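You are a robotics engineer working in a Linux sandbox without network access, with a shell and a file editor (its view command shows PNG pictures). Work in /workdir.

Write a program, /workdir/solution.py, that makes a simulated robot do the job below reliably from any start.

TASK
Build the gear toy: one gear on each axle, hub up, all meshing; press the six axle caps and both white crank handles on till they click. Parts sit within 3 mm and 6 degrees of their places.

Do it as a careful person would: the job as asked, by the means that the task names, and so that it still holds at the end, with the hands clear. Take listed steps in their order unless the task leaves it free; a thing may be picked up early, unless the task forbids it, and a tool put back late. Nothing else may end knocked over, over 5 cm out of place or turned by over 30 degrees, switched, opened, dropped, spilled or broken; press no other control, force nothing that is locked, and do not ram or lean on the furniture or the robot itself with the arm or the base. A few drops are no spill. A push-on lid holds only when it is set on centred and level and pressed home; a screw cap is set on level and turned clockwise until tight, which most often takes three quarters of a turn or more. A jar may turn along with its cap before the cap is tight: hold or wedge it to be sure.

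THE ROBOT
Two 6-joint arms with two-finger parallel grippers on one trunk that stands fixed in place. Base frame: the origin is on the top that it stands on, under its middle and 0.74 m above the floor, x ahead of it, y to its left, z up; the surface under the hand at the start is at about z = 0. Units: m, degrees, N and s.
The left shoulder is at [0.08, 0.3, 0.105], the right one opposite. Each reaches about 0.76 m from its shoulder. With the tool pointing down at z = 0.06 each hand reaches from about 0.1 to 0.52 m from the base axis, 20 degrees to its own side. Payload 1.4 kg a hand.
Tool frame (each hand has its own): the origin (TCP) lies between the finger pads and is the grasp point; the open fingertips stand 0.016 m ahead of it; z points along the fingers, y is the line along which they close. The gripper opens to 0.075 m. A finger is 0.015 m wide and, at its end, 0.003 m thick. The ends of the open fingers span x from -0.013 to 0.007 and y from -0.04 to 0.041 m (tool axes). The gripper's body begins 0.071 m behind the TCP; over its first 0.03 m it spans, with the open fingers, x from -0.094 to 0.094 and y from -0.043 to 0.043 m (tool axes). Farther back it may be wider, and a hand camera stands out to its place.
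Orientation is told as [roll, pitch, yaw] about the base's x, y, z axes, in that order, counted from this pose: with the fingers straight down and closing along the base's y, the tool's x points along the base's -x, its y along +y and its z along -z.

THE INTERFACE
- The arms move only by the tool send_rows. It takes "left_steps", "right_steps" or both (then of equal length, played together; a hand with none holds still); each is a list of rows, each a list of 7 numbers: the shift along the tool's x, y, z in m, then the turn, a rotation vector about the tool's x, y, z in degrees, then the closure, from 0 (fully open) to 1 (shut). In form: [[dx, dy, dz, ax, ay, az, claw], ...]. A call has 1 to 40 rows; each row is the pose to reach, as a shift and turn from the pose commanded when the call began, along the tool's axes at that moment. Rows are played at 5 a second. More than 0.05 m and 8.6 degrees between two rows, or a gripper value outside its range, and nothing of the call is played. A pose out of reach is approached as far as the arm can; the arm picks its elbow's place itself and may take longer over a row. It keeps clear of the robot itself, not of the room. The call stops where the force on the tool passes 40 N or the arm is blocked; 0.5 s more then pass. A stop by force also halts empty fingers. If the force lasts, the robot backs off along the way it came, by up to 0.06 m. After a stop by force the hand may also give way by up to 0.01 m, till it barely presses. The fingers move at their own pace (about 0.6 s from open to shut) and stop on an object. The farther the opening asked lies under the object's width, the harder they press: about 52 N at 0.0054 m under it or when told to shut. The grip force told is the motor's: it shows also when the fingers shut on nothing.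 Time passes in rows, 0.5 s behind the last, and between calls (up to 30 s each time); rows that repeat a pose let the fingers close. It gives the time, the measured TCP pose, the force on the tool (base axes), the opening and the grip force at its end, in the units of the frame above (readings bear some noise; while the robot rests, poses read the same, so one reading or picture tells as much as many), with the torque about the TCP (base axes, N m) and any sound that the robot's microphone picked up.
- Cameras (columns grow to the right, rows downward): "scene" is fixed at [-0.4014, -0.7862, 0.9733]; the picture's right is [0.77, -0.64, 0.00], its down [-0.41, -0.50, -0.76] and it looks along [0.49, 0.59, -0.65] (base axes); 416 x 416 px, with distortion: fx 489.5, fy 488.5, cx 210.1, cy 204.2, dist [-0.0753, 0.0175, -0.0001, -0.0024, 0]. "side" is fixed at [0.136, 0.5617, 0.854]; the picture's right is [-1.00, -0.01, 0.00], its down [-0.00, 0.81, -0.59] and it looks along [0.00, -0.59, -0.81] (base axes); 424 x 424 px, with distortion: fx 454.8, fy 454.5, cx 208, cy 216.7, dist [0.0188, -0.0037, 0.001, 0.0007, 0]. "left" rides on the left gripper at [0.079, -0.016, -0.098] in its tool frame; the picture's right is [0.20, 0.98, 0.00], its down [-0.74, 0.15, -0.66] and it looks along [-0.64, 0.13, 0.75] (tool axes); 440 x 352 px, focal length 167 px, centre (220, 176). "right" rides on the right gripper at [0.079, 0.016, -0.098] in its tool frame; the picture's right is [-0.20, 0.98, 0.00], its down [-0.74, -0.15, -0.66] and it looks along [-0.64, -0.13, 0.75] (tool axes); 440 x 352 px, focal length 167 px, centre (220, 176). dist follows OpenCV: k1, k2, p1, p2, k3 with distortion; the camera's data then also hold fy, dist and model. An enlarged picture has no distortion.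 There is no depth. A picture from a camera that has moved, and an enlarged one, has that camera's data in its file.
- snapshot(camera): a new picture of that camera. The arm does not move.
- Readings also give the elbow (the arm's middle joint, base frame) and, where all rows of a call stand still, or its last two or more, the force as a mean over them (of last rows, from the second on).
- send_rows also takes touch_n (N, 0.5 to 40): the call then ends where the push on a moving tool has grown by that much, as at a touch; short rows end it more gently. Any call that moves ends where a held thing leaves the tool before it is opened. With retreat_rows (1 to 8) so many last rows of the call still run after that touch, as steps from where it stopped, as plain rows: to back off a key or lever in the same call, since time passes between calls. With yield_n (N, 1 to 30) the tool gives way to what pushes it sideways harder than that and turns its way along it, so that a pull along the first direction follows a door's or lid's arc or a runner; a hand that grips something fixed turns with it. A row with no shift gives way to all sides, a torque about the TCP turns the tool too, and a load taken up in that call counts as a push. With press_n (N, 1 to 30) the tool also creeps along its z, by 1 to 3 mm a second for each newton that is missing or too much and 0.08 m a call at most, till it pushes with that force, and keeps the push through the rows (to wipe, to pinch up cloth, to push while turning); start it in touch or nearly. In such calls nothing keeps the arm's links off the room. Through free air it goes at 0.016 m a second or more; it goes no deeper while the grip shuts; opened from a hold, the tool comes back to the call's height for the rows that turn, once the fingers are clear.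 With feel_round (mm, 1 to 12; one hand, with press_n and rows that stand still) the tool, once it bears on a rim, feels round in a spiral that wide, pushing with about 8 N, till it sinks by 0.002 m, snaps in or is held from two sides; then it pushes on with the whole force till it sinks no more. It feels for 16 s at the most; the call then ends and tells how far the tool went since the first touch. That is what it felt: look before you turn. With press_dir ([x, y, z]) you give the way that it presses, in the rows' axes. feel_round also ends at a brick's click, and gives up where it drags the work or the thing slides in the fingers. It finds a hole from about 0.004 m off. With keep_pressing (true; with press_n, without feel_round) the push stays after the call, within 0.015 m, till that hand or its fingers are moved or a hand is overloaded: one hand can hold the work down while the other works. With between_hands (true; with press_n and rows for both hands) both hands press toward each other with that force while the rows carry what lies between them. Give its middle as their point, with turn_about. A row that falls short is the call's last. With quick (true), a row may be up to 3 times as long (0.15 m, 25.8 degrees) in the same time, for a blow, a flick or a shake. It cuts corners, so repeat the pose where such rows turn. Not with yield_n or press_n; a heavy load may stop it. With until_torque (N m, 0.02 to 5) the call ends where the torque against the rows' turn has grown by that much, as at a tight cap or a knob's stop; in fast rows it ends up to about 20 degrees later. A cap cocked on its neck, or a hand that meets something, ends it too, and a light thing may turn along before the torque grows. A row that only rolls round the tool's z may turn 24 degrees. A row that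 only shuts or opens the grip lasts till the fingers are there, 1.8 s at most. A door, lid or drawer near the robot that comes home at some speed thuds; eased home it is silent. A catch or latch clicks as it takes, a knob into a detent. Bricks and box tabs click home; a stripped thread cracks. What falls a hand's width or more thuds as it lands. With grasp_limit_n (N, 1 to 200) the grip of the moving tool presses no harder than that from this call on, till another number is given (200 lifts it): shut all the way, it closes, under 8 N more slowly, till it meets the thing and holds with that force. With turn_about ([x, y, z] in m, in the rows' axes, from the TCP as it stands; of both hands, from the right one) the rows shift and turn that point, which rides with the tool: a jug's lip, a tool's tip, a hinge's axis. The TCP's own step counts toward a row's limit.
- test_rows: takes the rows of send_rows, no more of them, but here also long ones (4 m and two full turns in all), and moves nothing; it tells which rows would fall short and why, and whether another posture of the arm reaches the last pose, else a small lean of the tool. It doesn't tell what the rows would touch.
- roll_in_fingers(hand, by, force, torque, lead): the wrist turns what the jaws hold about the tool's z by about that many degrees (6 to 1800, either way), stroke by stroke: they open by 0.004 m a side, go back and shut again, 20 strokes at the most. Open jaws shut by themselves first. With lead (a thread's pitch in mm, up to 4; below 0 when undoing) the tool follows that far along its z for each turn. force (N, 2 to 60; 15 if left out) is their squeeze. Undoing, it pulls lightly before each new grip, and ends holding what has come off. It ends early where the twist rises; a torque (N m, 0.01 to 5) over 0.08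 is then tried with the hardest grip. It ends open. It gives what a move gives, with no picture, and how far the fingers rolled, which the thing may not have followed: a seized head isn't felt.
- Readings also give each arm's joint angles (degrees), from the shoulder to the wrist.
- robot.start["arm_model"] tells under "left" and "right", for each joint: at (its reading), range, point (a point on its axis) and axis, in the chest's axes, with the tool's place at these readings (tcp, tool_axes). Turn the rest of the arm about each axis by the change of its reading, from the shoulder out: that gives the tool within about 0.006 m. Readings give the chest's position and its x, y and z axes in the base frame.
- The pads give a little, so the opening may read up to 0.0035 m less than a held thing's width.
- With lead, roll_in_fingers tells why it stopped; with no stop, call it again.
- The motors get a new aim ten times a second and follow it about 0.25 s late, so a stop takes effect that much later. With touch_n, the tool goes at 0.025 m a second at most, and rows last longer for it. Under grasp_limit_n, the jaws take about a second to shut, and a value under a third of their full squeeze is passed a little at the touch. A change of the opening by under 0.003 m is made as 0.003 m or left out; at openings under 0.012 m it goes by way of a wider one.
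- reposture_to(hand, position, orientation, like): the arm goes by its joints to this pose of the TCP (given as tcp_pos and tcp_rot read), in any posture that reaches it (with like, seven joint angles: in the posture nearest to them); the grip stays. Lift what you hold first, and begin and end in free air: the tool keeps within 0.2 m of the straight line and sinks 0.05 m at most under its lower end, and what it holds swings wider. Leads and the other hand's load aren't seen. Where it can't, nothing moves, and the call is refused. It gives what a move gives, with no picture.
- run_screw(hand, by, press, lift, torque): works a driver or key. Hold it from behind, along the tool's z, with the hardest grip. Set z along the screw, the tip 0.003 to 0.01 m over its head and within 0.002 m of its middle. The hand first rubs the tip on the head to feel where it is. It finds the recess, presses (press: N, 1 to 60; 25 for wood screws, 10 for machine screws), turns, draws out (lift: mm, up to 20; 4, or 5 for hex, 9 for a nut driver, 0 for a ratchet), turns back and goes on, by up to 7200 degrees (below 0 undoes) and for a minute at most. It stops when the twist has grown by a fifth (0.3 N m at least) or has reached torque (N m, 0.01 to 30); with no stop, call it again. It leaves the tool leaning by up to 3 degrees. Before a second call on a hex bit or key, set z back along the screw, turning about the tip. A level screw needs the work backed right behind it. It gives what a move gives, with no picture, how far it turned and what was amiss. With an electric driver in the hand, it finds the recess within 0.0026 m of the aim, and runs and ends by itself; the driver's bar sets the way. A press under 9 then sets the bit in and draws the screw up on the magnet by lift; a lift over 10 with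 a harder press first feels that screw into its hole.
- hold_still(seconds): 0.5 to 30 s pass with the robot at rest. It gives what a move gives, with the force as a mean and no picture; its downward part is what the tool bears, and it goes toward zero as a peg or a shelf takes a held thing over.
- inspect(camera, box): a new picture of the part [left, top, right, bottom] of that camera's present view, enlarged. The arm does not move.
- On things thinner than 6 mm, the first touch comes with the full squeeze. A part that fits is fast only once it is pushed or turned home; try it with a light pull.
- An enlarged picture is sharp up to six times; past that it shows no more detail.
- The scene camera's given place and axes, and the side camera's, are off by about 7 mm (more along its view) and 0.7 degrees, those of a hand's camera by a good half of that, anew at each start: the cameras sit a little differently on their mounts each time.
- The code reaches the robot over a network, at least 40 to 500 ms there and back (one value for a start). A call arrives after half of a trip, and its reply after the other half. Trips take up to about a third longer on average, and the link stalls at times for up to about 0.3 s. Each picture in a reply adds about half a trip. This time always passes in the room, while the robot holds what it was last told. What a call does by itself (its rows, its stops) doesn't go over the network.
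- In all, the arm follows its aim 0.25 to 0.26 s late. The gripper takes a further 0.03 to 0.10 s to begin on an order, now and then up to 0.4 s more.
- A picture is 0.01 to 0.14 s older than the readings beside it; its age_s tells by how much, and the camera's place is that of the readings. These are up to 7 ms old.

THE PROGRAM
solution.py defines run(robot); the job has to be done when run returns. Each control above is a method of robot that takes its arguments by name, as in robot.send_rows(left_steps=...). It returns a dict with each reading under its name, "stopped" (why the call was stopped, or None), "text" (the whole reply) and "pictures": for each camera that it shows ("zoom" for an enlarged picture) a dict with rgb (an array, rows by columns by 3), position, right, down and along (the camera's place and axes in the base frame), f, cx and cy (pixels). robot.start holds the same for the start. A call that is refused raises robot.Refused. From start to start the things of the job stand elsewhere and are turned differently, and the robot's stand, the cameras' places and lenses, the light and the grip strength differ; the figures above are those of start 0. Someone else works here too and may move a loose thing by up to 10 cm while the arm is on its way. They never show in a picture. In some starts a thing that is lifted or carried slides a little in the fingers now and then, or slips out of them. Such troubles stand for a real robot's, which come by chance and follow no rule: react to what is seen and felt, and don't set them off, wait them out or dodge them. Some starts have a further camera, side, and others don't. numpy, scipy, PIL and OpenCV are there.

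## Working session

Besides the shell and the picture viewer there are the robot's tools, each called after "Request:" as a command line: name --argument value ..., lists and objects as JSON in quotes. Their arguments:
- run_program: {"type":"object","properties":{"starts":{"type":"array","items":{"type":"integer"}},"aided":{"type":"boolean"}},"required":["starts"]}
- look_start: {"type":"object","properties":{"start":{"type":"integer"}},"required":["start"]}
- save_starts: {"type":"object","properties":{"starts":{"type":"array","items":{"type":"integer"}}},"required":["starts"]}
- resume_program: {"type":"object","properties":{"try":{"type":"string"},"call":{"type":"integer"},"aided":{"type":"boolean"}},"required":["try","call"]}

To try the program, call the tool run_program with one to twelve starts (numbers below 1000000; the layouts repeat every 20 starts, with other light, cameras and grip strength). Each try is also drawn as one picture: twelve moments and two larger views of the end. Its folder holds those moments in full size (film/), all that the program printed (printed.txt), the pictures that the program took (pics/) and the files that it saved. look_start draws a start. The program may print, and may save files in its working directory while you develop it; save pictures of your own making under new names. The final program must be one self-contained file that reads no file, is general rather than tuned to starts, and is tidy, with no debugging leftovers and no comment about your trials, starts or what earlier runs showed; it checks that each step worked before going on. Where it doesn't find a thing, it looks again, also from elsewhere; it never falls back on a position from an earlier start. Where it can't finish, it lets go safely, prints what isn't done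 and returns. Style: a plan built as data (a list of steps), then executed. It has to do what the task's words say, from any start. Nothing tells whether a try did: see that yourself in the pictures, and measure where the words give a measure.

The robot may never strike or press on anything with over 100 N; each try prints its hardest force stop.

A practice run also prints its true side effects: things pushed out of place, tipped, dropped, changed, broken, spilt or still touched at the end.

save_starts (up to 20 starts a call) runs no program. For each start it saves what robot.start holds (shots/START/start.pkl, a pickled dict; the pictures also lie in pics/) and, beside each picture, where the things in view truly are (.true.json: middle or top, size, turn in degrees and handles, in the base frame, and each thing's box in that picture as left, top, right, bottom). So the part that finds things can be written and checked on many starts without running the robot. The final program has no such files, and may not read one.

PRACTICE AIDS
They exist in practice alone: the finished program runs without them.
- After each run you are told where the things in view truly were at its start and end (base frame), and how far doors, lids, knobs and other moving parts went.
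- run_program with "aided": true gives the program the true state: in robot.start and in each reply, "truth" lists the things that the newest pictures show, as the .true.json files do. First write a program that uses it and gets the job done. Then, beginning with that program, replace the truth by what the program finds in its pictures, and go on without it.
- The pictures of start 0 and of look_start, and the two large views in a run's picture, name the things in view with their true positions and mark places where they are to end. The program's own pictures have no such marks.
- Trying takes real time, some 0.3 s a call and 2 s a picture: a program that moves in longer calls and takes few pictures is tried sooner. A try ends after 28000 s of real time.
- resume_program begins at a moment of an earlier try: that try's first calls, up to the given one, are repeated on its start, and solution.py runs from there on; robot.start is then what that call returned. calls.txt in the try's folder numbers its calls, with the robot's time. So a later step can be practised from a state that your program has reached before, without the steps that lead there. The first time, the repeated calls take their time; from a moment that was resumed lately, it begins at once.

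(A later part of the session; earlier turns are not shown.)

View /workdir/view/a.png

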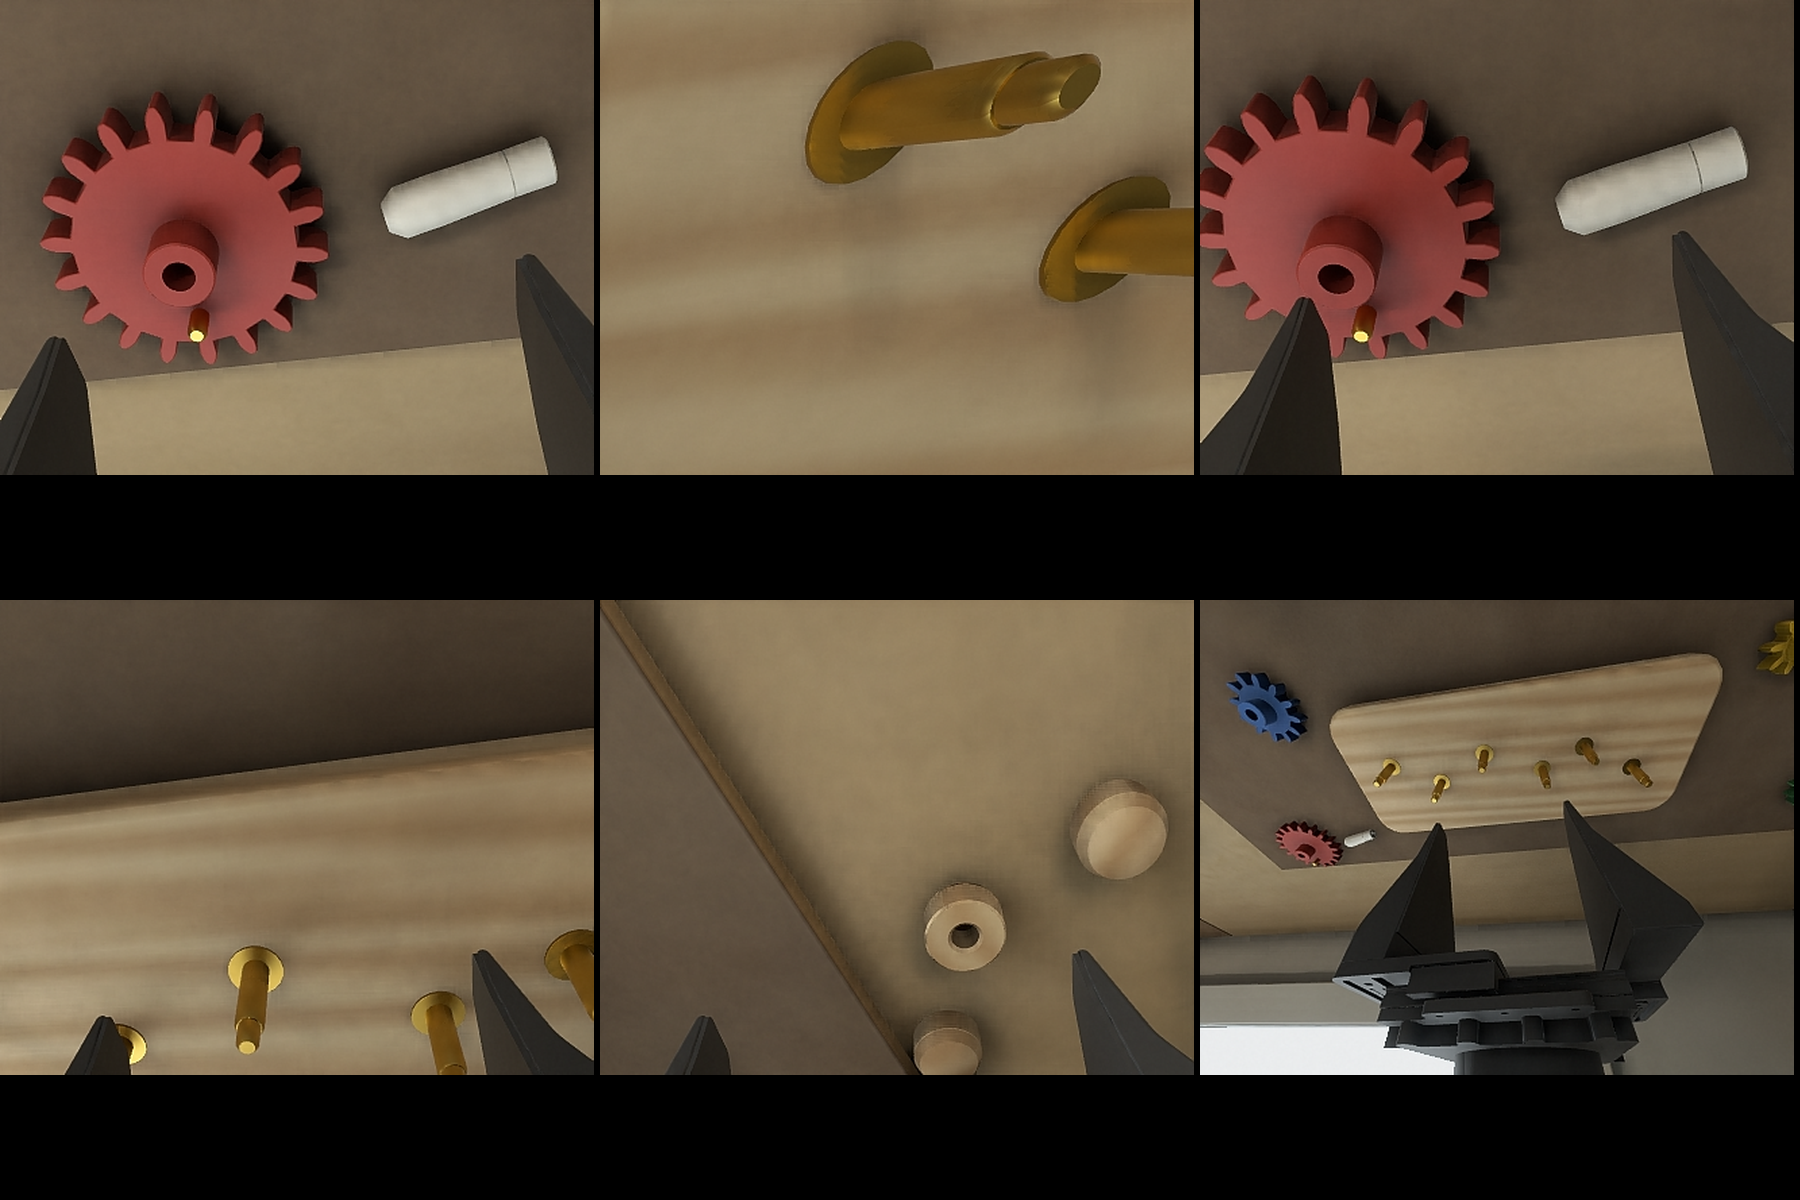

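```bash
cd /workdir; pip list 2>/dev/null | head -40; which gcc g++ cc; cat > dev/kin0.py <<'EOF'
import pickle, numpy as np
from scipy.spatial.transform import Rotation as Rot
np.set_printoptions(precision=4,suppress=True,linewidth=160)
for s in (0,5):
  d=pickle.load(open(f'/workdir/shots/{s}/start.pkl','rb'))
  for h in ('left','right'):
    m=d['arm_model'][h]; idx=[0,1,3,4,5,6]
    P=[np.array(m['point'][i]) for i in idx]; A=[np.array(m['axis'][i]) for i in idx]; at=[m['at'][i] for i in idx]
    tcp=np.array(m['tcp']); R=np.array(m['tool_axes']).T
    ref=[0,0,90,90,90,0]
    for i in range(6):
        Q=Rot.from_rotvec(A[i]/np.linalg.norm(A[i])*np.radians(ref[i]-at[i])).as_matrix()
        for j in range(i+1,6): P[j]=P[i]+Q@(P[j]-P[i]); A[j]=Q@A[j]
        tcp=P[i]+Q@(tcp-P[i]); R=Q@R
    print(s,h); print(np.c_[np.array(P),np.array(A)]); print(tcp,R.ravel())
EOF
python3 dev/kin0.py
```

```text
0 left
[[ 0.06    0.3    -0.0409  0.      0.     -1.    ]
 [ 0.08    0.3    -0.      0.0001  1.      0.    ]
 [ 0.08    0.3     0.2641  0.0001  1.      0.    ]
 [ 0.3249  0.2999  0.324   0.0001  1.      0.    ]
 [ 0.3645  0.3     0.2501  1.     -0.0001 -0.    ]
 [ 0.325   0.3     0.2147 -0.      0.      1.    ]]
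[0.281  0.3    0.0837] [-1.     -0.      0.     -0.0001  1.     -0.     -0.0001 -0.0001 -1.    ]
0 right
[[ 0.06   -0.3    -0.0409  0.      0.      1.    ]
 [ 0.08   -0.3     0.      0.0001  1.      0.    ]
 [ 0.08   -0.2999  0.2641  0.0001  1.     -0.    ]
 [ 0.325  -0.3     0.324   0.0001  1.     -0.    ]
 [ 0.3645 -0.3001  0.2501 -1.      0.0001 -0.    ]
 [ 0.325  -0.3     0.2148 -0.      0.     -1.    ]]
[ 0.281  -0.3001  0.0837] [-1.      0.     -0.      0.0001  1.      0.     -0.      0.     -1.    ]
5 left
[[ 0.06    0.3    -0.0409  0.      0.     -1.    ]
 [ 0.08    0.3     0.      0.      1.      0.    ]
 [ 0.0799  0.2999  0.264   0.      1.     -0.    ]
 [ 0.325   0.3     0.324   0.      1.     -0.    ]
 [ 0.3645  0.3     0.25    1.     -0.0001 -0.0001]
 [ 0.325   0.3     0.2147 -0.      0.      1.    ]]
[0.281  0.3    0.0837] [-1.     -0.      0.      0.      1.     -0.      0.0001  0.     -1.    ]
5 right
[[ 0.06   -0.3    -0.0409  0.      0.      1.    ]
 [ 0.08   -0.3    -0.      0.      1.      0.    ]
 [ 0.08   -0.3     0.264   0.      1.     -0.    ]
 [ 0.325  -0.3     0.324   0.      1.     -0.    ]
 [ 0.3644 -0.3     0.25   -1.     -0.      0.0001]
 [ 0.3249 -0.3     0.2147 -0.0001 -0.     -1.    ]]
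[ 0.281  -0.3     0.0837] [-1.      0.0001 -0.0001 -0.      1.     -0.      0.0001 -0.     -1.    ]which: no gcc in (/usr/local/sbin:/usr/local/bin:/usr/sbin:/usr/bin:/sbin:/bin)
which: no g++ in (/usr/local/sbin:/usr/local/bin:/usr/sbin:/usr/bin:/sbin:/bin)
which: no cc in (/usr/local/sbin:/usr/local/bin:/usr/sbin:/usr/bin:/sbin:/bin)
```

```bash
cd /workdir; cat > dev/basic.py <<'EOF'
import numpy as np, time, pickle
from scipy.spatial.transform import Rotation as Rot
R0=np.diag([-1.,1,-1])
def rpy2R(r): return Rot.from_euler('xyz',r,degrees=True).as_matrix()@R0
def rv(v): return Rot.from_rotvec(v,degrees=True).as_matrix()
class Rec:
    def __init__(s,robot):
        s.robot=robot; st=robot.start; s.log=[]; s.last=st
        s.cmd={h:[np.array(st[h+'_tcp_pos']),rpy2R(st[h+'_tcp_rot'])] for h in ('left','right')}
        s.claw={'left':0,'right':0}
        s.log.append(('start',{},st,None))
    def call(s,name,tag=None,**k):
        r=getattr(s.robot,name)(**k)
        if 'time' in r: s.last=r
        s.log.append((name,k,r,dict(tag=tag,state={a:b for a,b in s.last.items() if a not in('pictures','truth','text')},cmd={h:list(v) for h,v in s.cmd.items()})))
        return r
    def rows(s,h,p,R,claw):
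        p0,Ra=s.cmd[h]; d=Ra.T@(np.array(p)-p0); r=Rot.from_matrix(Ra.T@R).as_rotvec(degrees=True)
        return d,r
    def move(s,goals,hold=1,**k):
        dr={h:s.rows(h,g[0],g[1],0) for h,g in goals.items()}
        n=max(int(max(np.linalg.norm(d)/0.045,np.linalg.norm(r)/8))+1 for d,r in dr.values())
        a={h+'_steps':[list(d*min(i,n)/n)+list(r*min(i,n)/n)+[s.claw[h]] for i in range(1,n+1+hold)] for h,(d,r) in dr.items()}
        for h,g in goals.items(): s.cmd[h]=[np.array(g[0],float),g[1]]
        r=s.call('send_rows',**a,**k)
        for h,g in goals.items():
            e=np.array(r[h+'_tcp_pos'])-g[0]
            print(h,'t',r['time'],'goal',np.round(g[0],3),'err',np.round(e*1000,1),np.round(Rot.from_matrix(rpy2R(r[h+'_tcp_rot'])@g[1].T).as_rotvec(degrees=True),1),r[h+'_joint angles'],r['stopped'])
        return r
    def zoom(s,cam,u,v,z,tag=None):
        W,H=(440,352) if cam in('left','right') else s.robot.start['pictures'][cam]['rgb'].shape[1::-1]
        w,h=W/z,H/z; u=np.clip(u,w/2,W-w/2); v=np.clip(v,h/2,H-h/2)
        return s.call('inspect',tag=tag,camera=cam,box=[float(u-w/2),float(v-h/2),float(u+w/2),float(v+h/2)])
    def save(s): pickle.dump(s.log,open('log.pkl','wb'))
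EOF
cat > solution.py <<'EOF'
import sys; sys.path.insert(0,'/workdir/dev')
from basic import *
def run(robot):
    t0=time.time(); print('wall',t0)
    r=Rec(robot); T=robot.start['truth']
    T=T['things'] if isinstance(T,dict) else T
    b=np.array([t for t in T if t['name']=='gear toy base'][0]['centre'])
    rng=np.random.default_rng(1)
    try:
      for h,sg in (('right',-1),('left',1)):
        r.move({h:([0.36,0.3*sg,0.17],rpy2R([0,-10,0]))})
        for i in range(14):
            p=b*[1,1,0]+[rng.uniform(-0.07,0.02),rng.uniform(-0.07,0.07)+0.03*sg,rng.uniform(0.11,0.17)]
            az=np.degrees(np.arctan2(p[1]-0.3*sg,p[0]-0.06))
            R=rv([0,0,az])@rv([rng.uniform(-15,15),rng.uniform(-18,2),0])@rv([0,0,rng.uniform(-75,75)])@R0
            r.move({h:(p,R)})
            r.zoom(h,220,88,1.0,'full')
            r.zoom(h,220,100,1.8,'z')
        r.move({h:([0.36,0.3*sg,0.17],rpy2R([0,-10,0]))})
    finally:
        r.save(); print('wall',time.time(),time.time()-t0)
EOF
```

```text
(no output)
```

Request:
run_program --starts '[0,1,7,9]' --aided true

```text
start 0: the program ran to its end; ended at 62 s after 88 calls; force stops 0; side effects: none; picture: runs/004_start0/film.png
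truly, at the start (base frame, m): gear toy base middle [0.34, -0.04, 0.037], turned -90.0 degrees; toy gear middle [0.425, -0.328, 0.022], turned 0.0 degrees; toy gear middle [0.275, 0.17, 0.022], turned -40.0 degrees; toy gear middle [0.266, -0.251, 0.022], turned -24.0 degrees; toy gear middle [0.397, 0.285, 0.022], turned -106.0 degrees; toy gear middle [0.255, -0.361, 0.022], turned 138.0 degrees; toy gear middle [0.3, 0.27, 0.022], turned 160.0 degrees; axle cap middle [0.212, 0.226, 0.016], turned 139.0 degrees; axle cap middle [0.152, 0.049, 0.007], turned -131.0 degrees; axle cap middle [0.093, 0.009, 0.007], turned 107.0 degrees; axle cap middle [0.113, -0.109, 0.007], turned 41.0 degrees; axle cap middle [0.043, -0.152, 0.007], turned 62.0 degrees; axle cap middle [0.132, 0.013, 0.007], turned 53.0 degrees; crank handle middle [0.541, -0.192, 0.007], turned 155.0 degrees; crank handle middle [0.42, -0.252, 0.016], turned 103.0 degrees; folded red t-shirt middle [0.28, 0.485, 0.031], turned -89.0 degrees
truly, at the end (base frame, m): gear toy base middle [0.387, -0.014, 0.037], turned -95.0 degrees; toy gear middle [0.425, -0.328, 0.022], turned 0.0 degrees; toy gear middle [0.275, 0.17, 0.022], turned -40.0 degrees; toy gear middle [0.266, -0.251, 0.022], turned -24.0 degrees; toy gear middle [0.397, 0.285, 0.022], turned -106.0 degrees; toy gear middle [0.255, -0.361, 0.022], turned 138.0 degrees; toy gear middle [0.3, 0.27, 0.022], turned 160.0 degrees; axle cap middle [0.212, 0.226, 0.016], turned 139.0 degrees; axle cap middle [0.152, 0.049, 0.007], turned -131.0 degrees; axle cap middle [0.093, 0.009, 0.007], turned 107.0 degrees; axle cap middle [0.113, -0.109, 0.007], turned 41.0 degrees; axle cap middle [0.043, -0.152, 0.007], turned 62.0 degrees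; axle cap middle [0.132, 0.013, 0.007], turned 53.0 degrees; crank handle middle [0.541, -0.192, 0.007], turned 155.0 degrees; crank handle middle [0.422, -0.251, 0.016], turned 20.0 degrees; folded red t-shirt middle [0.28, 0.485, 0.031], turned -89.0 degrees
.9, -2.1] None
right t 27.0 goal [ 0.351 -0.081  0.145] err [-1.3  0.1  1.9] [ 0.5  0.1 -0.4] [49.0, 23.7, 0.0, 73.7, 81.0, 104.5, -50.6] None
right t 28.8 goal [ 0.344 -0.016  0.15 ] err [  3.8 -44.1  -1. ] [-13.7   3.5  63.4] [47.6, 32.4, 0.0, 58.9, 87.4, 102.9, -18.9] None
right t 29.7 goal [ 0.36 -0.3   0.17] err [ -2.6 234.9 -20.6] [-18.6   3.9  63.9] [46.2, 33.1, 0.0, 57.6, 87.6, 103.0, -19.7] None
left t 30.9 goal [0.36 0.3  0.17] err [ 1.8 -2.8 -1.1] [-0.2 -0.3  0.2] [0.4, 7.4, 0.0, 85.7, 76.5, 89.9, 0.6] None
left t 32.7 goal [ 0.345 -0.071  0.16 ] err [  5.5 203.6   8. ] [ 3.4  0.1 43.9] [29.1, 14.5, 0.0, 77.6, 77.2, 86.3, -6.8] None
left t 34.2 goal [ 0.332 -0.055  0.134] err [ -0.7 189.1   6.6] [ 4.   0.1 42.6] [26.5, 7.0, 0.0, 93.3, 66.2, 82.1, 5.7] None
left t 35.1 goal [0.28  0.009 0.133] err [ 40.6 127.6   8.4] [-15.6   4.1  41. ] [28.4, 6.3, 0.0, 93.7, 68.3, 84.9, 7.7] None
left t 36.8 goal [0.348 0.008 0.159] err [ 18.9 178.   -4.2] [-15.3   3.3  41.4] [15.6, 6.8, 0.0, 90.5, 68.0, 73.2, -30.7] None
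left t 39.9 goal [ 0.36  -0.046  0.125] err [ 53.8 189.   10.2] [-15.    3.4  40.4] [8.6, 14.0, 0.0, 93.8, 53.5, 63.4, 45.3] None
left t 42.2 goal [ 0.333 -0.062  0.133] err [ 70.1 179.   17.2] [-16.    3.9  41.7] [20.9, 23.9, 0.0, 70.6, 72.5, 74.5, 5.6] None
left t 43.8 goal [0.323 0.038 0.154] err [  6.5 147.4  -7.5] [-14.9   3.8  41.5] [14.9, -0.6, 0.0, 100.9, 64.1, 74.2, -4.9] None
left t 45.2 goal [ 0.28  -0.052  0.127] err [ 73.2 144.7  19.2] [-15.1   3.9  41.1] [25.0, 7.8, 0.0, 94.2, 56.9, 73.8, 24.0] None
left t 48.0 goal [0.357 0.028 0.157] err [  2.7 174.3 -13. ] [-15.2   4.6  40.5] [6.8, 4.3, 0.0, 97.2, 70.4, 83.1, 69.3] None
left t 52.1 goal [ 0.332 -0.01   0.115] err [ 39.1 161.6   2.2] [-14.8   3.9  42.1] [25.6, 4.4, 0.0, 102.3, 52.2, 82.1, -32.6] None
left t 53.4 goal [0.316 0.03  0.128] err [ 14.6 143.1  -9. ] [-14.9   4.7  41.2] [27.8, 3.3, 0.0, 101.8, 63.2, 87.3, -28.6] None
left t 56.5 goal [ 0.357 -0.024  0.128] err [ 35.7 182.5   4.1] [-15.3   4.1  40.2] [17.4, 7.9, 0.0, 95.5, 57.4, 89.1, 48.0] None
left t 58.2 goal [ 0.287 -0.025  0.124] err [ 61.1 137.2  12.3] [-15.2   3.7  40.8] [25.5, 1.4, 0.0, 102.5, 60.1, 89.4, 84.6] None
left t 59.5 goal [0.326 0.017 0.141] err [ 22.2 155.7  -3.8] [-14.9   3.8  41.5] [6.2, -2.3, 0.0, 110.2, 57.8, 70.2, 71.0] None
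left t 62.0 goal [0.36 0.3  0.17] err [-172.9  106.7  -67.5] [-15.7   2.9  41.3] [-51.1, -14.0, 0.0, 122.7, 71.6, 76.6, -8.5] None
wall 1798214812.8327162 91.21102547645569

start 1: the program ran to its end; ended at 60 s after 88 calls; force stops 0; side effects: none; picture: runs/004_start1/film.png
truly, at the start (base frame, m): gear toy base middle [0.34, 0.06, 0.037], turned -90.0 degrees; toy gear middle [0.441, -0.235, 0.022], turned 127.0 degrees; toy gear middle [0.314, 0.266, 0.022], turned 39.0 degrees; toy gear middle [0.275, -0.16, 0.022], turned 10.0 degrees; toy gear middle [0.389, 0.414, 0.022], turned -179.0 degrees; toy gear middle [0.338, -0.34, 0.018], turned -152.0 degrees; toy gear middle [0.27, 0.365, 0.022], turned -126.0 degrees; axle cap middle [0.199, 0.261, 0.016], turned 77.0 degrees; axle cap middle [0.125, 0.219, 0.007], turned 30.0 degrees; axle cap middle [0.125, 0.015, 0.007], turned 161.0 degrees; axle cap middle [0.232, -0.026, 0.016], turned 88.0 degrees; axle cap middle [0.183, -0.07, 0.016], turned 43.0 degrees; axle cap middle [0.195, -0.027, 0.016], turned -141.0 degrees; crank handle middle [0.464, 0.065, 0.016], turned 20.0 degrees; crank handle middle [0.543, 0.0, 0.007], turned -3.0 degrees; blue t-shirt middle [0.314, -0.483, 0.032], its own corners (two of the hem, then the upper outer ends) [[0.309, -0.404, 0.001], [0.319, -0.476, 0.001], [0.216, -0.533, 0.001], [0.391, -0.428, 0.001]], the middle of its top edge [0.292, -0.567, 0.005], 20% lying open
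truly, at the end (base frame, m): gear toy base middle [0.34, 0.06, 0.037], turned -90.0 degrees; toy gear middle [0.441, -0.235, 0.022], turned 127.0 degrees; toy gear middle [0.314, 0.266, 0.022], turned 39.0 degrees; toy gear middle [0.275, -0.16, 0.022], turned 10.0 degrees; toy gear middle [0.389, 0.414, 0.022], turned -179.0 degrees; toy gear middle [0.338, -0.34, 0.018], turned -152.0 degrees; toy gear middle [0.27, 0.365, 0.022], turned -126.0 degrees; axle cap middle [0.199, 0.261, 0.016], turned 77.0 degrees; axle cap middle [0.125, 0.219, 0.007], turned 30.0 degrees; axle cap middle [0.125, 0.015, 0.007], turned 161.0 degrees; axle cap middle [0.232, -0.026, 0.016], turned 88.0 degrees; axle cap middle [0.183, -0.07, 0.016], turned 43.0 degrees; axle cap middle [0.195, -0.027, 0.016], turned -141.0 degrees; crank handle middle [0.464, 0.065, 0.016], turned 20.0 degrees; crank handle middle [0.543, 0.0, 0.007], turned -3.0 degrees; kit board middle [0.32, 0.06, 0.005], turned -90.0 degrees
[48.0, 27.4, 0.0, 74.1, 49.0, 48.9, 16.2] None
right t 25.9 goal [0.351 0.019 0.145] err [-29.1  73.4 -28.5] [25.2 18.6 -7.6] [55.2, 44.3, 0.0, 44.1, 78.6, 76.4, -44.3] None
right t 27.2 goal [0.344 0.084 0.15 ] err [-23.3  16.9 -24.2] [15.4 -0.8 77.4] [54.7, 53.4, 0.0, 25.4, 88.2, 76.0, -30.9] None
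right t 28.1 goal [ 0.36 -0.3   0.17] err [-30.2 397.7 -48.4] [10.4 -3.  86.4] [53.6, 53.6, 0.0, 26.0, 87.3, 75.9, -30.9] None
left t 29.3 goal [0.36 0.3  0.17] err [ 3.6 -4.   0.8] [-0.4 -0.6  0. ] [0.5, 7.6, 0.0, 85.1, 76.7, 89.7, 0.6] None
left t 30.6 goal [0.345 0.029 0.16 ] err [ 13.7 199.1   7.3] [ 5.7 -1.5 50.6] [14.3, 7.8, 0.0, 85.8, 75.4, 89.7, -6.6] None
left t 32.1 goal [0.332 0.045 0.134] err [  8.9 174.3  11.4] [ 4.3 -2.  48.2] [11.8, -0.4, 0.0, 100.1, 64.8, 84.0, 5.3] None
left t 33.2 goal [0.28  0.109 0.133] err [ 46.3 115.7  14.4] [-12.4  -4.3  45.2] [15.0, -1.6, 0.0, 100.3, 68.2, 91.1, 9.8] None
left t 34.9 goal [0.348 0.108 0.159] err [  5.8 159.9   2.7] [-12.   -0.4  44.7] [2.9, 1.2, 0.0, 94.5, 70.6, 76.9, -29.3] None
left t 38.1 goal [0.36  0.054 0.125] err [ 46.2 177.5  11.7] [-11.5   0.1  43.9] [-4.1, 7.3, 0.0, 99.9, 55.4, 67.1, 44.5] None
left t 40.4 goal [0.333 0.038 0.133] err [ 77.5 176.3  19.5] [-12.4  -3.5  46. ] [8.6, 15.8, 0.0, 80.3, 69.4, 80.2, 5.8] None
left t 41.9 goal [0.323 0.138 0.154] err [  0.4 131.2  -0.4] [-11.9  -1.   44.7] [0.0, -6.1, 0.0, 103.9, 66.9, 78.0, -4.3] None
left t 43.4 goal [0.28  0.048 0.127] err [ 63.2 150.3  13.9] [-7.1 -0.8 45.1] [11.7, -1.0, 0.0, 102.6, 61.3, 81.0, 21.3] None
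left t 46.1 goal [0.357 0.128 0.157] err [-11.4 156.9  -3. ] [-12.6   0.   43.5] [-7.4, -1.8, 0.0, 100.4, 73.2, 86.5, 70.0] None
left t 50.2 goal [0.332 0.09  0.115] err [ 44.3 155.1  17.7] [-13.2  -4.2  47.6] [12.5, -3.0, 0.0, 106.8, 52.4, 87.4, -30.5] None
left t 51.5 goal [0.316 0.13  0.128] err [ 30.3 127.2   8.2] [-15.6  -6.2  46.9] [13.5, -3.3, 0.0, 105.3, 61.2, 92.3, -24.4] None
left t 54.6 goal [0.357 0.076 0.128] err [ 19.3 170.9   7.6] [-11.    1.8  42.3] [5.3, 1.8, 0.0, 100.4, 61.5, 92.9, 46.9] None
left t 56.3 goal [0.287 0.075 0.124] err [ 47.  125.2  13.4] [-10.7   0.6  43.5] [13.4, -7.4, 0.0, 109.4, 64.7, 93.4, 84.2] None
left t 57.6 goal [0.326 0.117 0.141] err [ 10.7 140.4   5.7] [-11.9  -0.9  44.7] [-9.3, -9.9, 0.0, 113.6, 62.2, 73.7, 70.1] None
left t 59.5 goal [0.36 0.3  0.17] err [-130.   109.3  -35.3] [-12.8  -0.1  44.8] [-42.8, -11.7, 0.0, 113.0, 72.9, 78.7, 3.8] None
wall 1798214812.933199 89.91910171508789

start 7: the program ran to its end; ended at 61 s after 88 calls; force stops 0; side effects: none; picture: runs/004_start7/film.png
truly, at the start (base frame, m): gear toy base middle [0.34, 0.01, 0.037], turned -90.0 degrees; toy gear middle [0.396, -0.288, 0.022], turned 119.0 degrees; toy gear middle [0.275, 0.22, 0.022], turned -40.0 degrees; toy gear middle [0.467, -0.192, 0.022], turned 179.0 degrees; toy gear middle [0.395, 0.367, 0.022], turned -79.0 degrees; toy gear middle [0.283, -0.314, 0.022], turned 7.0 degrees; toy gear middle [0.398, 0.244, 0.022], turned -146.0 degrees; axle cap middle [0.125, 0.066, 0.007], turned 17.0 degrees; axle cap middle [0.196, 0.27, 0.016], turned 72.0 degrees; axle cap middle [0.183, 0.015, 0.016], turned -57.0 degrees; axle cap middle [0.089, -0.049, 0.007], turned 38.0 degrees; axle cap middle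 [0.221, 0.054, 0.016], turned 95.0 degrees; axle cap middle [0.151, -0.123, 0.007], turned 23.0 degrees; crank handle middle [0.532, 0.203, 0.007], turned 5.0 degrees; crank handle middle [0.497, 0.055, 0.007], turned -14.0 degrees; blue t-shirt middle [0.314, -0.533, 0.032], its own corners (two of the hem, then the upper outer ends) [[0.309, -0.454, 0.001], [0.319, -0.526, 0.001], [0.216, -0.583, 0.001], [0.391, -0.478, 0.001]], the middle of its top edge [0.292, -0.617, 0.005], 20% lying open
truly, at the end (base frame, m): gear toy base middle [0.34, 0.01, 0.037], turned -90.0 degrees; toy gear middle [0.396, -0.288, 0.022], turned 119.0 degrees; toy gear middle [0.275, 0.22, 0.022], turned -40.0 degrees; toy gear middle [0.467, -0.192, 0.022], turned 179.0 degrees; toy gear middle [0.395, 0.367, 0.022], turned -79.0 degrees; toy gear middle [0.283, -0.314, 0.022], turned 7.0 degrees; toy gear middle [0.398, 0.244, 0.022], turned -146.0 degrees; axle cap middle [0.125, 0.066, 0.007], turned 17.0 degrees; axle cap middle [0.196, 0.27, 0.016], turned 72.0 degrees; axle cap middle [0.183, 0.015, 0.016], turned -57.0 degrees; axle cap middle [0.089, -0.049, 0.007], turned 38.0 degrees; axle cap middle [0.221, 0.054, 0.016], turned 95.0 degrees; axle cap middle [0.151, -0.123, 0.007], turned 23.0 degrees; crank handle middle [0.532, 0.203, 0.007], turned 5.0 degrees; crank handle middle [0.497, 0.055, 0.007], turned -14.0 degrees; kit board middle [0.32, 0.01, 0.005], turned -90.0 degrees
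76.2, 69.9, 71.7, -0.4] None
right t 27.0 goal [ 0.351 -0.031  0.145] err [-4.5  7.4 -5.8] [ 3.6  2.4 -1.4] [53.4, 31.9, 0.0, 62.1, 83.0, 100.9, -50.9] None
right t 28.3 goal [0.344 0.034 0.15 ] err [ -0.2 -44.8  -6.5] [-12.8   2.1  79.1] [53.1, 37.3, 0.0, 51.9, 87.3, 100.3, -33.7] None
right t 29.2 goal [ 0.36 -0.3   0.17] err [ -8.4 286.4 -26.4] [-17.9   2.1  83.9] [52.1, 38.0, 0.0, 50.6, 87.6, 100.3, -33.7] None
left t 30.4 goal [0.36 0.3  0.17] err [-1.1 -2.3 -0.6] [-0.4  0.3  0. ] [0.2, 7.4, 0.0, 85.6, 77.3, 89.7, 0.3] None
left t 31.9 goal [ 0.345 -0.021  0.16 ] err [  7.8 190.4   6.3] [ 4.   0.2 45.3] [23.4, 11.4, 0.0, 81.7, 76.5, 86.8, -7.1] None
left t 33.5 goal [ 0.332 -0.005  0.134] err [  1.7 175.3   5.7] [ 4.3  0.3 44.2] [20.4, 3.8, 0.0, 97.0, 65.8, 82.3, 5.3] None
left t 34.5 goal [0.28  0.059 0.133] err [ 33.8 113.5   9.1] [-13.4   2.2  42. ] [23.8, 2.6, 0.0, 97.4, 69.8, 87.3, 9.0] None
left t 36.2 goal [0.348 0.058 0.159] err [ 10.5 165.6   1.6] [-12.8   1.5  42.5] [10.7, 3.8, 0.0, 92.1, 70.3, 75.9, -29.8] None
left t 39.4 goal [0.36  0.004 0.125] err [ 46.6 182.   10.8] [-12.1   1.9  41.9] [3.1, 10.1, 0.0, 97.2, 55.4, 66.2, 44.6] None
left t 41.8 goal [ 0.333 -0.012  0.133] err [ 62.  169.6  18.3] [-13.7   1.7  42.6] [16.5, 18.7, 0.0, 77.1, 72.0, 77.1, 5.6] None
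left t 43.3 goal [0.323 0.088 0.154] err [ -2.6 136.7  -3. ] [-12.2   2.6  42.4] [8.9, -3.6, 0.0, 102.2, 67.5, 76.7, -4.8] None
left t 44.8 goal [ 0.28  -0.002  0.127] err [ 67.5 131.7  20.6] [-12.1   2.   42.2] [20.9, 3.8, 0.0, 97.4, 59.3, 76.7, 24.2] None
left t 47.5 goal [0.357 0.078 0.157] err [ -5.4 164.3  -7.3] [-12.8   2.5  41.6] [0.8, 1.1, 0.0, 98.5, 72.8, 85.9, 69.6] None
left t 51.6 goal [0.332 0.04  0.115] err [ 30.1 153.6   5.7] [-12.4   2.2  42.9] [20.7, 0.4, 0.0, 105.3, 54.6, 84.4, -32.5] None
left t 53.0 goal [0.316 0.08  0.128] err [  6.3 130.8  -5.6] [-12.5   2.9  42.1] [22.8, 0.2, 0.0, 104.4, 65.5, 89.7, -27.3] None
left t 56.1 goal [0.357 0.026 0.128] err [ 27.1 171.7   6.7] [-12.8   2.5  41.5] [12.9, 4.4, 0.0, 98.3, 59.6, 92.0, 48.5] None
left t 57.8 goal [0.287 0.025 0.124] err [ 54.7 126.9  15.7] [-13.    1.5  42.2] [20.9, -3.3, 0.0, 105.8, 62.5, 92.0, 85.2] None
left t 59.2 goal [0.326 0.067 0.141] err [ 13.2 145.3   3.4] [-12.6   1.5  42.3] [-0.2, -6.8, 0.0, 111.6, 61.4, 72.8, 70.3] None
left t 61.3 goal [0.36 0.3  0.17] err [-149.7  110.2  -46.5] [-12.9   1.2  42.1] [-45.9, -13.2, 0.0, 116.7, 72.7, 78.6, -2.2] None
wall 1798214809.3001142 88.27754855155945

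start 9: the program ran to its end; ended at 64 s after 88 calls; force stops 0; side effects: none; picture: runs/004_start9/film.png
truly, at the start (base frame, m): gear toy base middle [0.354, -0.01, 0.037], turned 92.0 degrees; toy gear middle [0.462, -0.334, 0.022], turned -176.0 degrees; toy gear middle [0.484, 0.137, 0.019], turned 32.0 degrees; toy gear middle [0.275, -0.26, 0.022], turned 10.0 degrees; toy gear middle [0.452, 0.224, 0.022], turned -93.0 degrees; toy gear middle [0.29, -0.358, 0.022], turned -67.0 degrees; toy gear middle [0.329, 0.27, 0.022], turned 108.0 degrees; axle cap middle [0.189, 0.218, 0.016], turned 98.0 degrees; axle cap middle [0.199, 0.142, 0.016], turned 60.0 degrees; axle cap middle [0.197, -0.113, 0.016], turned -91.0 degrees; axle cap middle [0.097, -0.054, 0.007], turned -169.0 degrees; axle cap middle [0.137, -0.05, 0.007], turned 135.0 degrees; axle cap middle [0.053, -0.105, 0.007], turned 57.0 degrees; crank handle middle [0.484, -0.092, 0.007], turned 0.0 degrees; crank handle middle [0.469, -0.231, 0.015], turned -85.0 degrees; folded red t-shirt middle [0.28, 0.485, 0.031], turned -89.0 degrees
truly, at the end (base frame, m): gear toy base middle [0.307, 0.054, 0.037], turned 92.0 degrees; toy gear middle [0.462, -0.334, 0.022], turned -176.0 degrees; toy gear middle [0.484, 0.137, 0.019], turned 32.0 degrees; toy gear middle [0.275, -0.26, 0.022], turned 10.0 degrees; toy gear middle [0.452, 0.224, 0.022], turned -93.0 degrees; toy gear middle [0.29, -0.358, 0.022], turned -67.0 degrees; toy gear middle [0.329, 0.27, 0.022], turned 108.0 degrees; axle cap middle [0.189, 0.218, 0.016], turned 98.0 degrees; axle cap middle [0.199, 0.142, 0.016], turned 60.0 degrees; axle cap middle [0.197, -0.113, 0.016], turned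 -91.0 degrees; axle cap middle [0.097, -0.054, 0.007], turned -169.0 degrees; axle cap middle [0.137, -0.05, 0.007], turned 135.0 degrees; axle cap middle [0.053, -0.105, 0.007], turned 57.0 degrees; crank handle middle [0.484, -0.092, 0.007], turned 0.0 degrees; crank handle middle [0.469, -0.231, 0.015], turned -85.0 degrees; folded red t-shirt middle [0.28, 0.485, 0.031], turned -89.0 degrees
7.9, 69.9, 71.3, -0.8] None
right t 27.8 goal [ 0.365 -0.051  0.145] err [-4.5  6.4 -2.7] [ 3.7  2.2 -1.1] [49.9, 30.9, 0.0, 63.1, 83.0, 100.9, -51.2] None
right t 29.5 goal [0.358 0.014 0.15 ] err [  0.6 -41.8  -6.6] [-11.9   1.9  74.1] [49.5, 36.8, 0.0, 52.5, 86.5, 100.3, -29.1] None
right t 30.6 goal [ 0.36 -0.3   0.17] err [ 10.  270.  -26.4] [-16.5   1.3  76.1] [48.1, 37.8, 0.0, 50.8, 86.4, 100.1, -29.8] None
left t 31.7 goal [0.36 0.3  0.17] err [ 0.1 -2.1 -0.9] [ 0.  -0.1  0. ] [0.4, 7.2, 0.0, 85.9, 76.8, 90.1, 0.4] None
left t 33.3 goal [ 0.359 -0.041  0.16 ] err [  2.7 195.8   7. ] [ 4.1 -0.3 44.1] [25.2, 14.4, 0.0, 77.9, 77.0, 87.2, -6.9] None
left t 34.9 goal [ 0.346 -0.025  0.134] err [ -7.2 176.9   6. ] [ 4.1  0.  41.5] [23.1, 6.4, 0.0, 94.1, 65.9, 82.1, 4.9] None
left t 36.0 goal [0.294 0.039 0.133] err [ 33.  114.5   6.9] [-15.3   2.7  38.9] [25.3, 5.8, 0.0, 94.5, 68.1, 85.4, 7.3] None
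left t 37.8 goal [0.362 0.038 0.159] err [ 11.6 163.5  -0.5] [-14.8   2.2  39.9] [13.0, 7.5, 0.0, 88.8, 69.3, 73.8, -30.6] None
left t 41.0 goal [ 0.374 -0.016  0.125] err [ 44.6 177.4   9.2] [-14.5   2.6  38.8] [5.9, 13.9, 0.0, 93.8, 54.2, 63.9, 44.6] None
left t 43.4 goal [ 0.347 -0.032  0.133] err [ 60.5 166.7  18.2] [-15.7   2.8  39.9] [18.4, 23.1, 0.0, 71.5, 72.5, 74.8, 5.0] None
left t 45.0 goal [0.337 0.068 0.154] err [  0.6 139.2  -6.2] [-14.6   2.7  39.6] [10.7, -0.1, 0.0, 100.0, 65.0, 74.3, -6.2] None
left t 46.6 goal [ 0.294 -0.022  0.127] err [ 62.  132.5  21.9] [-14.8   3.1  39.2] [22.2, 6.7, 0.0, 94.7, 58.0, 73.8, 23.3] None
left t 49.4 goal [0.371 0.058 0.157] err [ -4.  162.3 -11.7] [-15.    3.2  38.8] [3.7, 4.7, 0.0, 96.3, 70.7, 83.6, 68.9] None
left t 53.6 goal [0.346 0.02  0.115] err [ 29.8 149.6   4.5] [-14.7   2.9  40.3] [22.6, 3.8, 0.0, 102.3, 52.9, 82.1, -33.2] None
left t 55.1 goal [0.33  0.06  0.128] err [  6.9 132.7  -6.4] [-14.4   3.6  39.1] [24.1, 3.2, 0.0, 101.4, 64.2, 87.7, -29.6] None
left t 58.3 goal [0.371 0.006 0.128] err [ 27.2 169.4   5.5] [-15.3   3.1  38.8] [14.7, 7.8, 0.0, 95.3, 57.8, 89.4, 47.8] None
left t 60.1 goal [0.301 0.005 0.124] err [ 52.3 126.1  14.2] [-15.2   2.5  39.1] [22.3, 0.2, 0.0, 103.4, 60.2, 89.5, 83.9] None
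left t 61.5 goal [0.34  0.047 0.141] err [ 13.4 145.1  -2.5] [-14.5   2.8  40. ] [2.6, -2.4, 0.0, 109.7, 58.8, 70.6, 70.4] None
left t 63.7 goal [0.36 0.3  0.17] err [-149.9   98.8  -60. ] [-15.    1.7  39.5] [-44.9, -13.4, 0.0, 120.3, 70.8, 76.6, -3.7] None
wall 1798214816.607163 95.46560573577881
```

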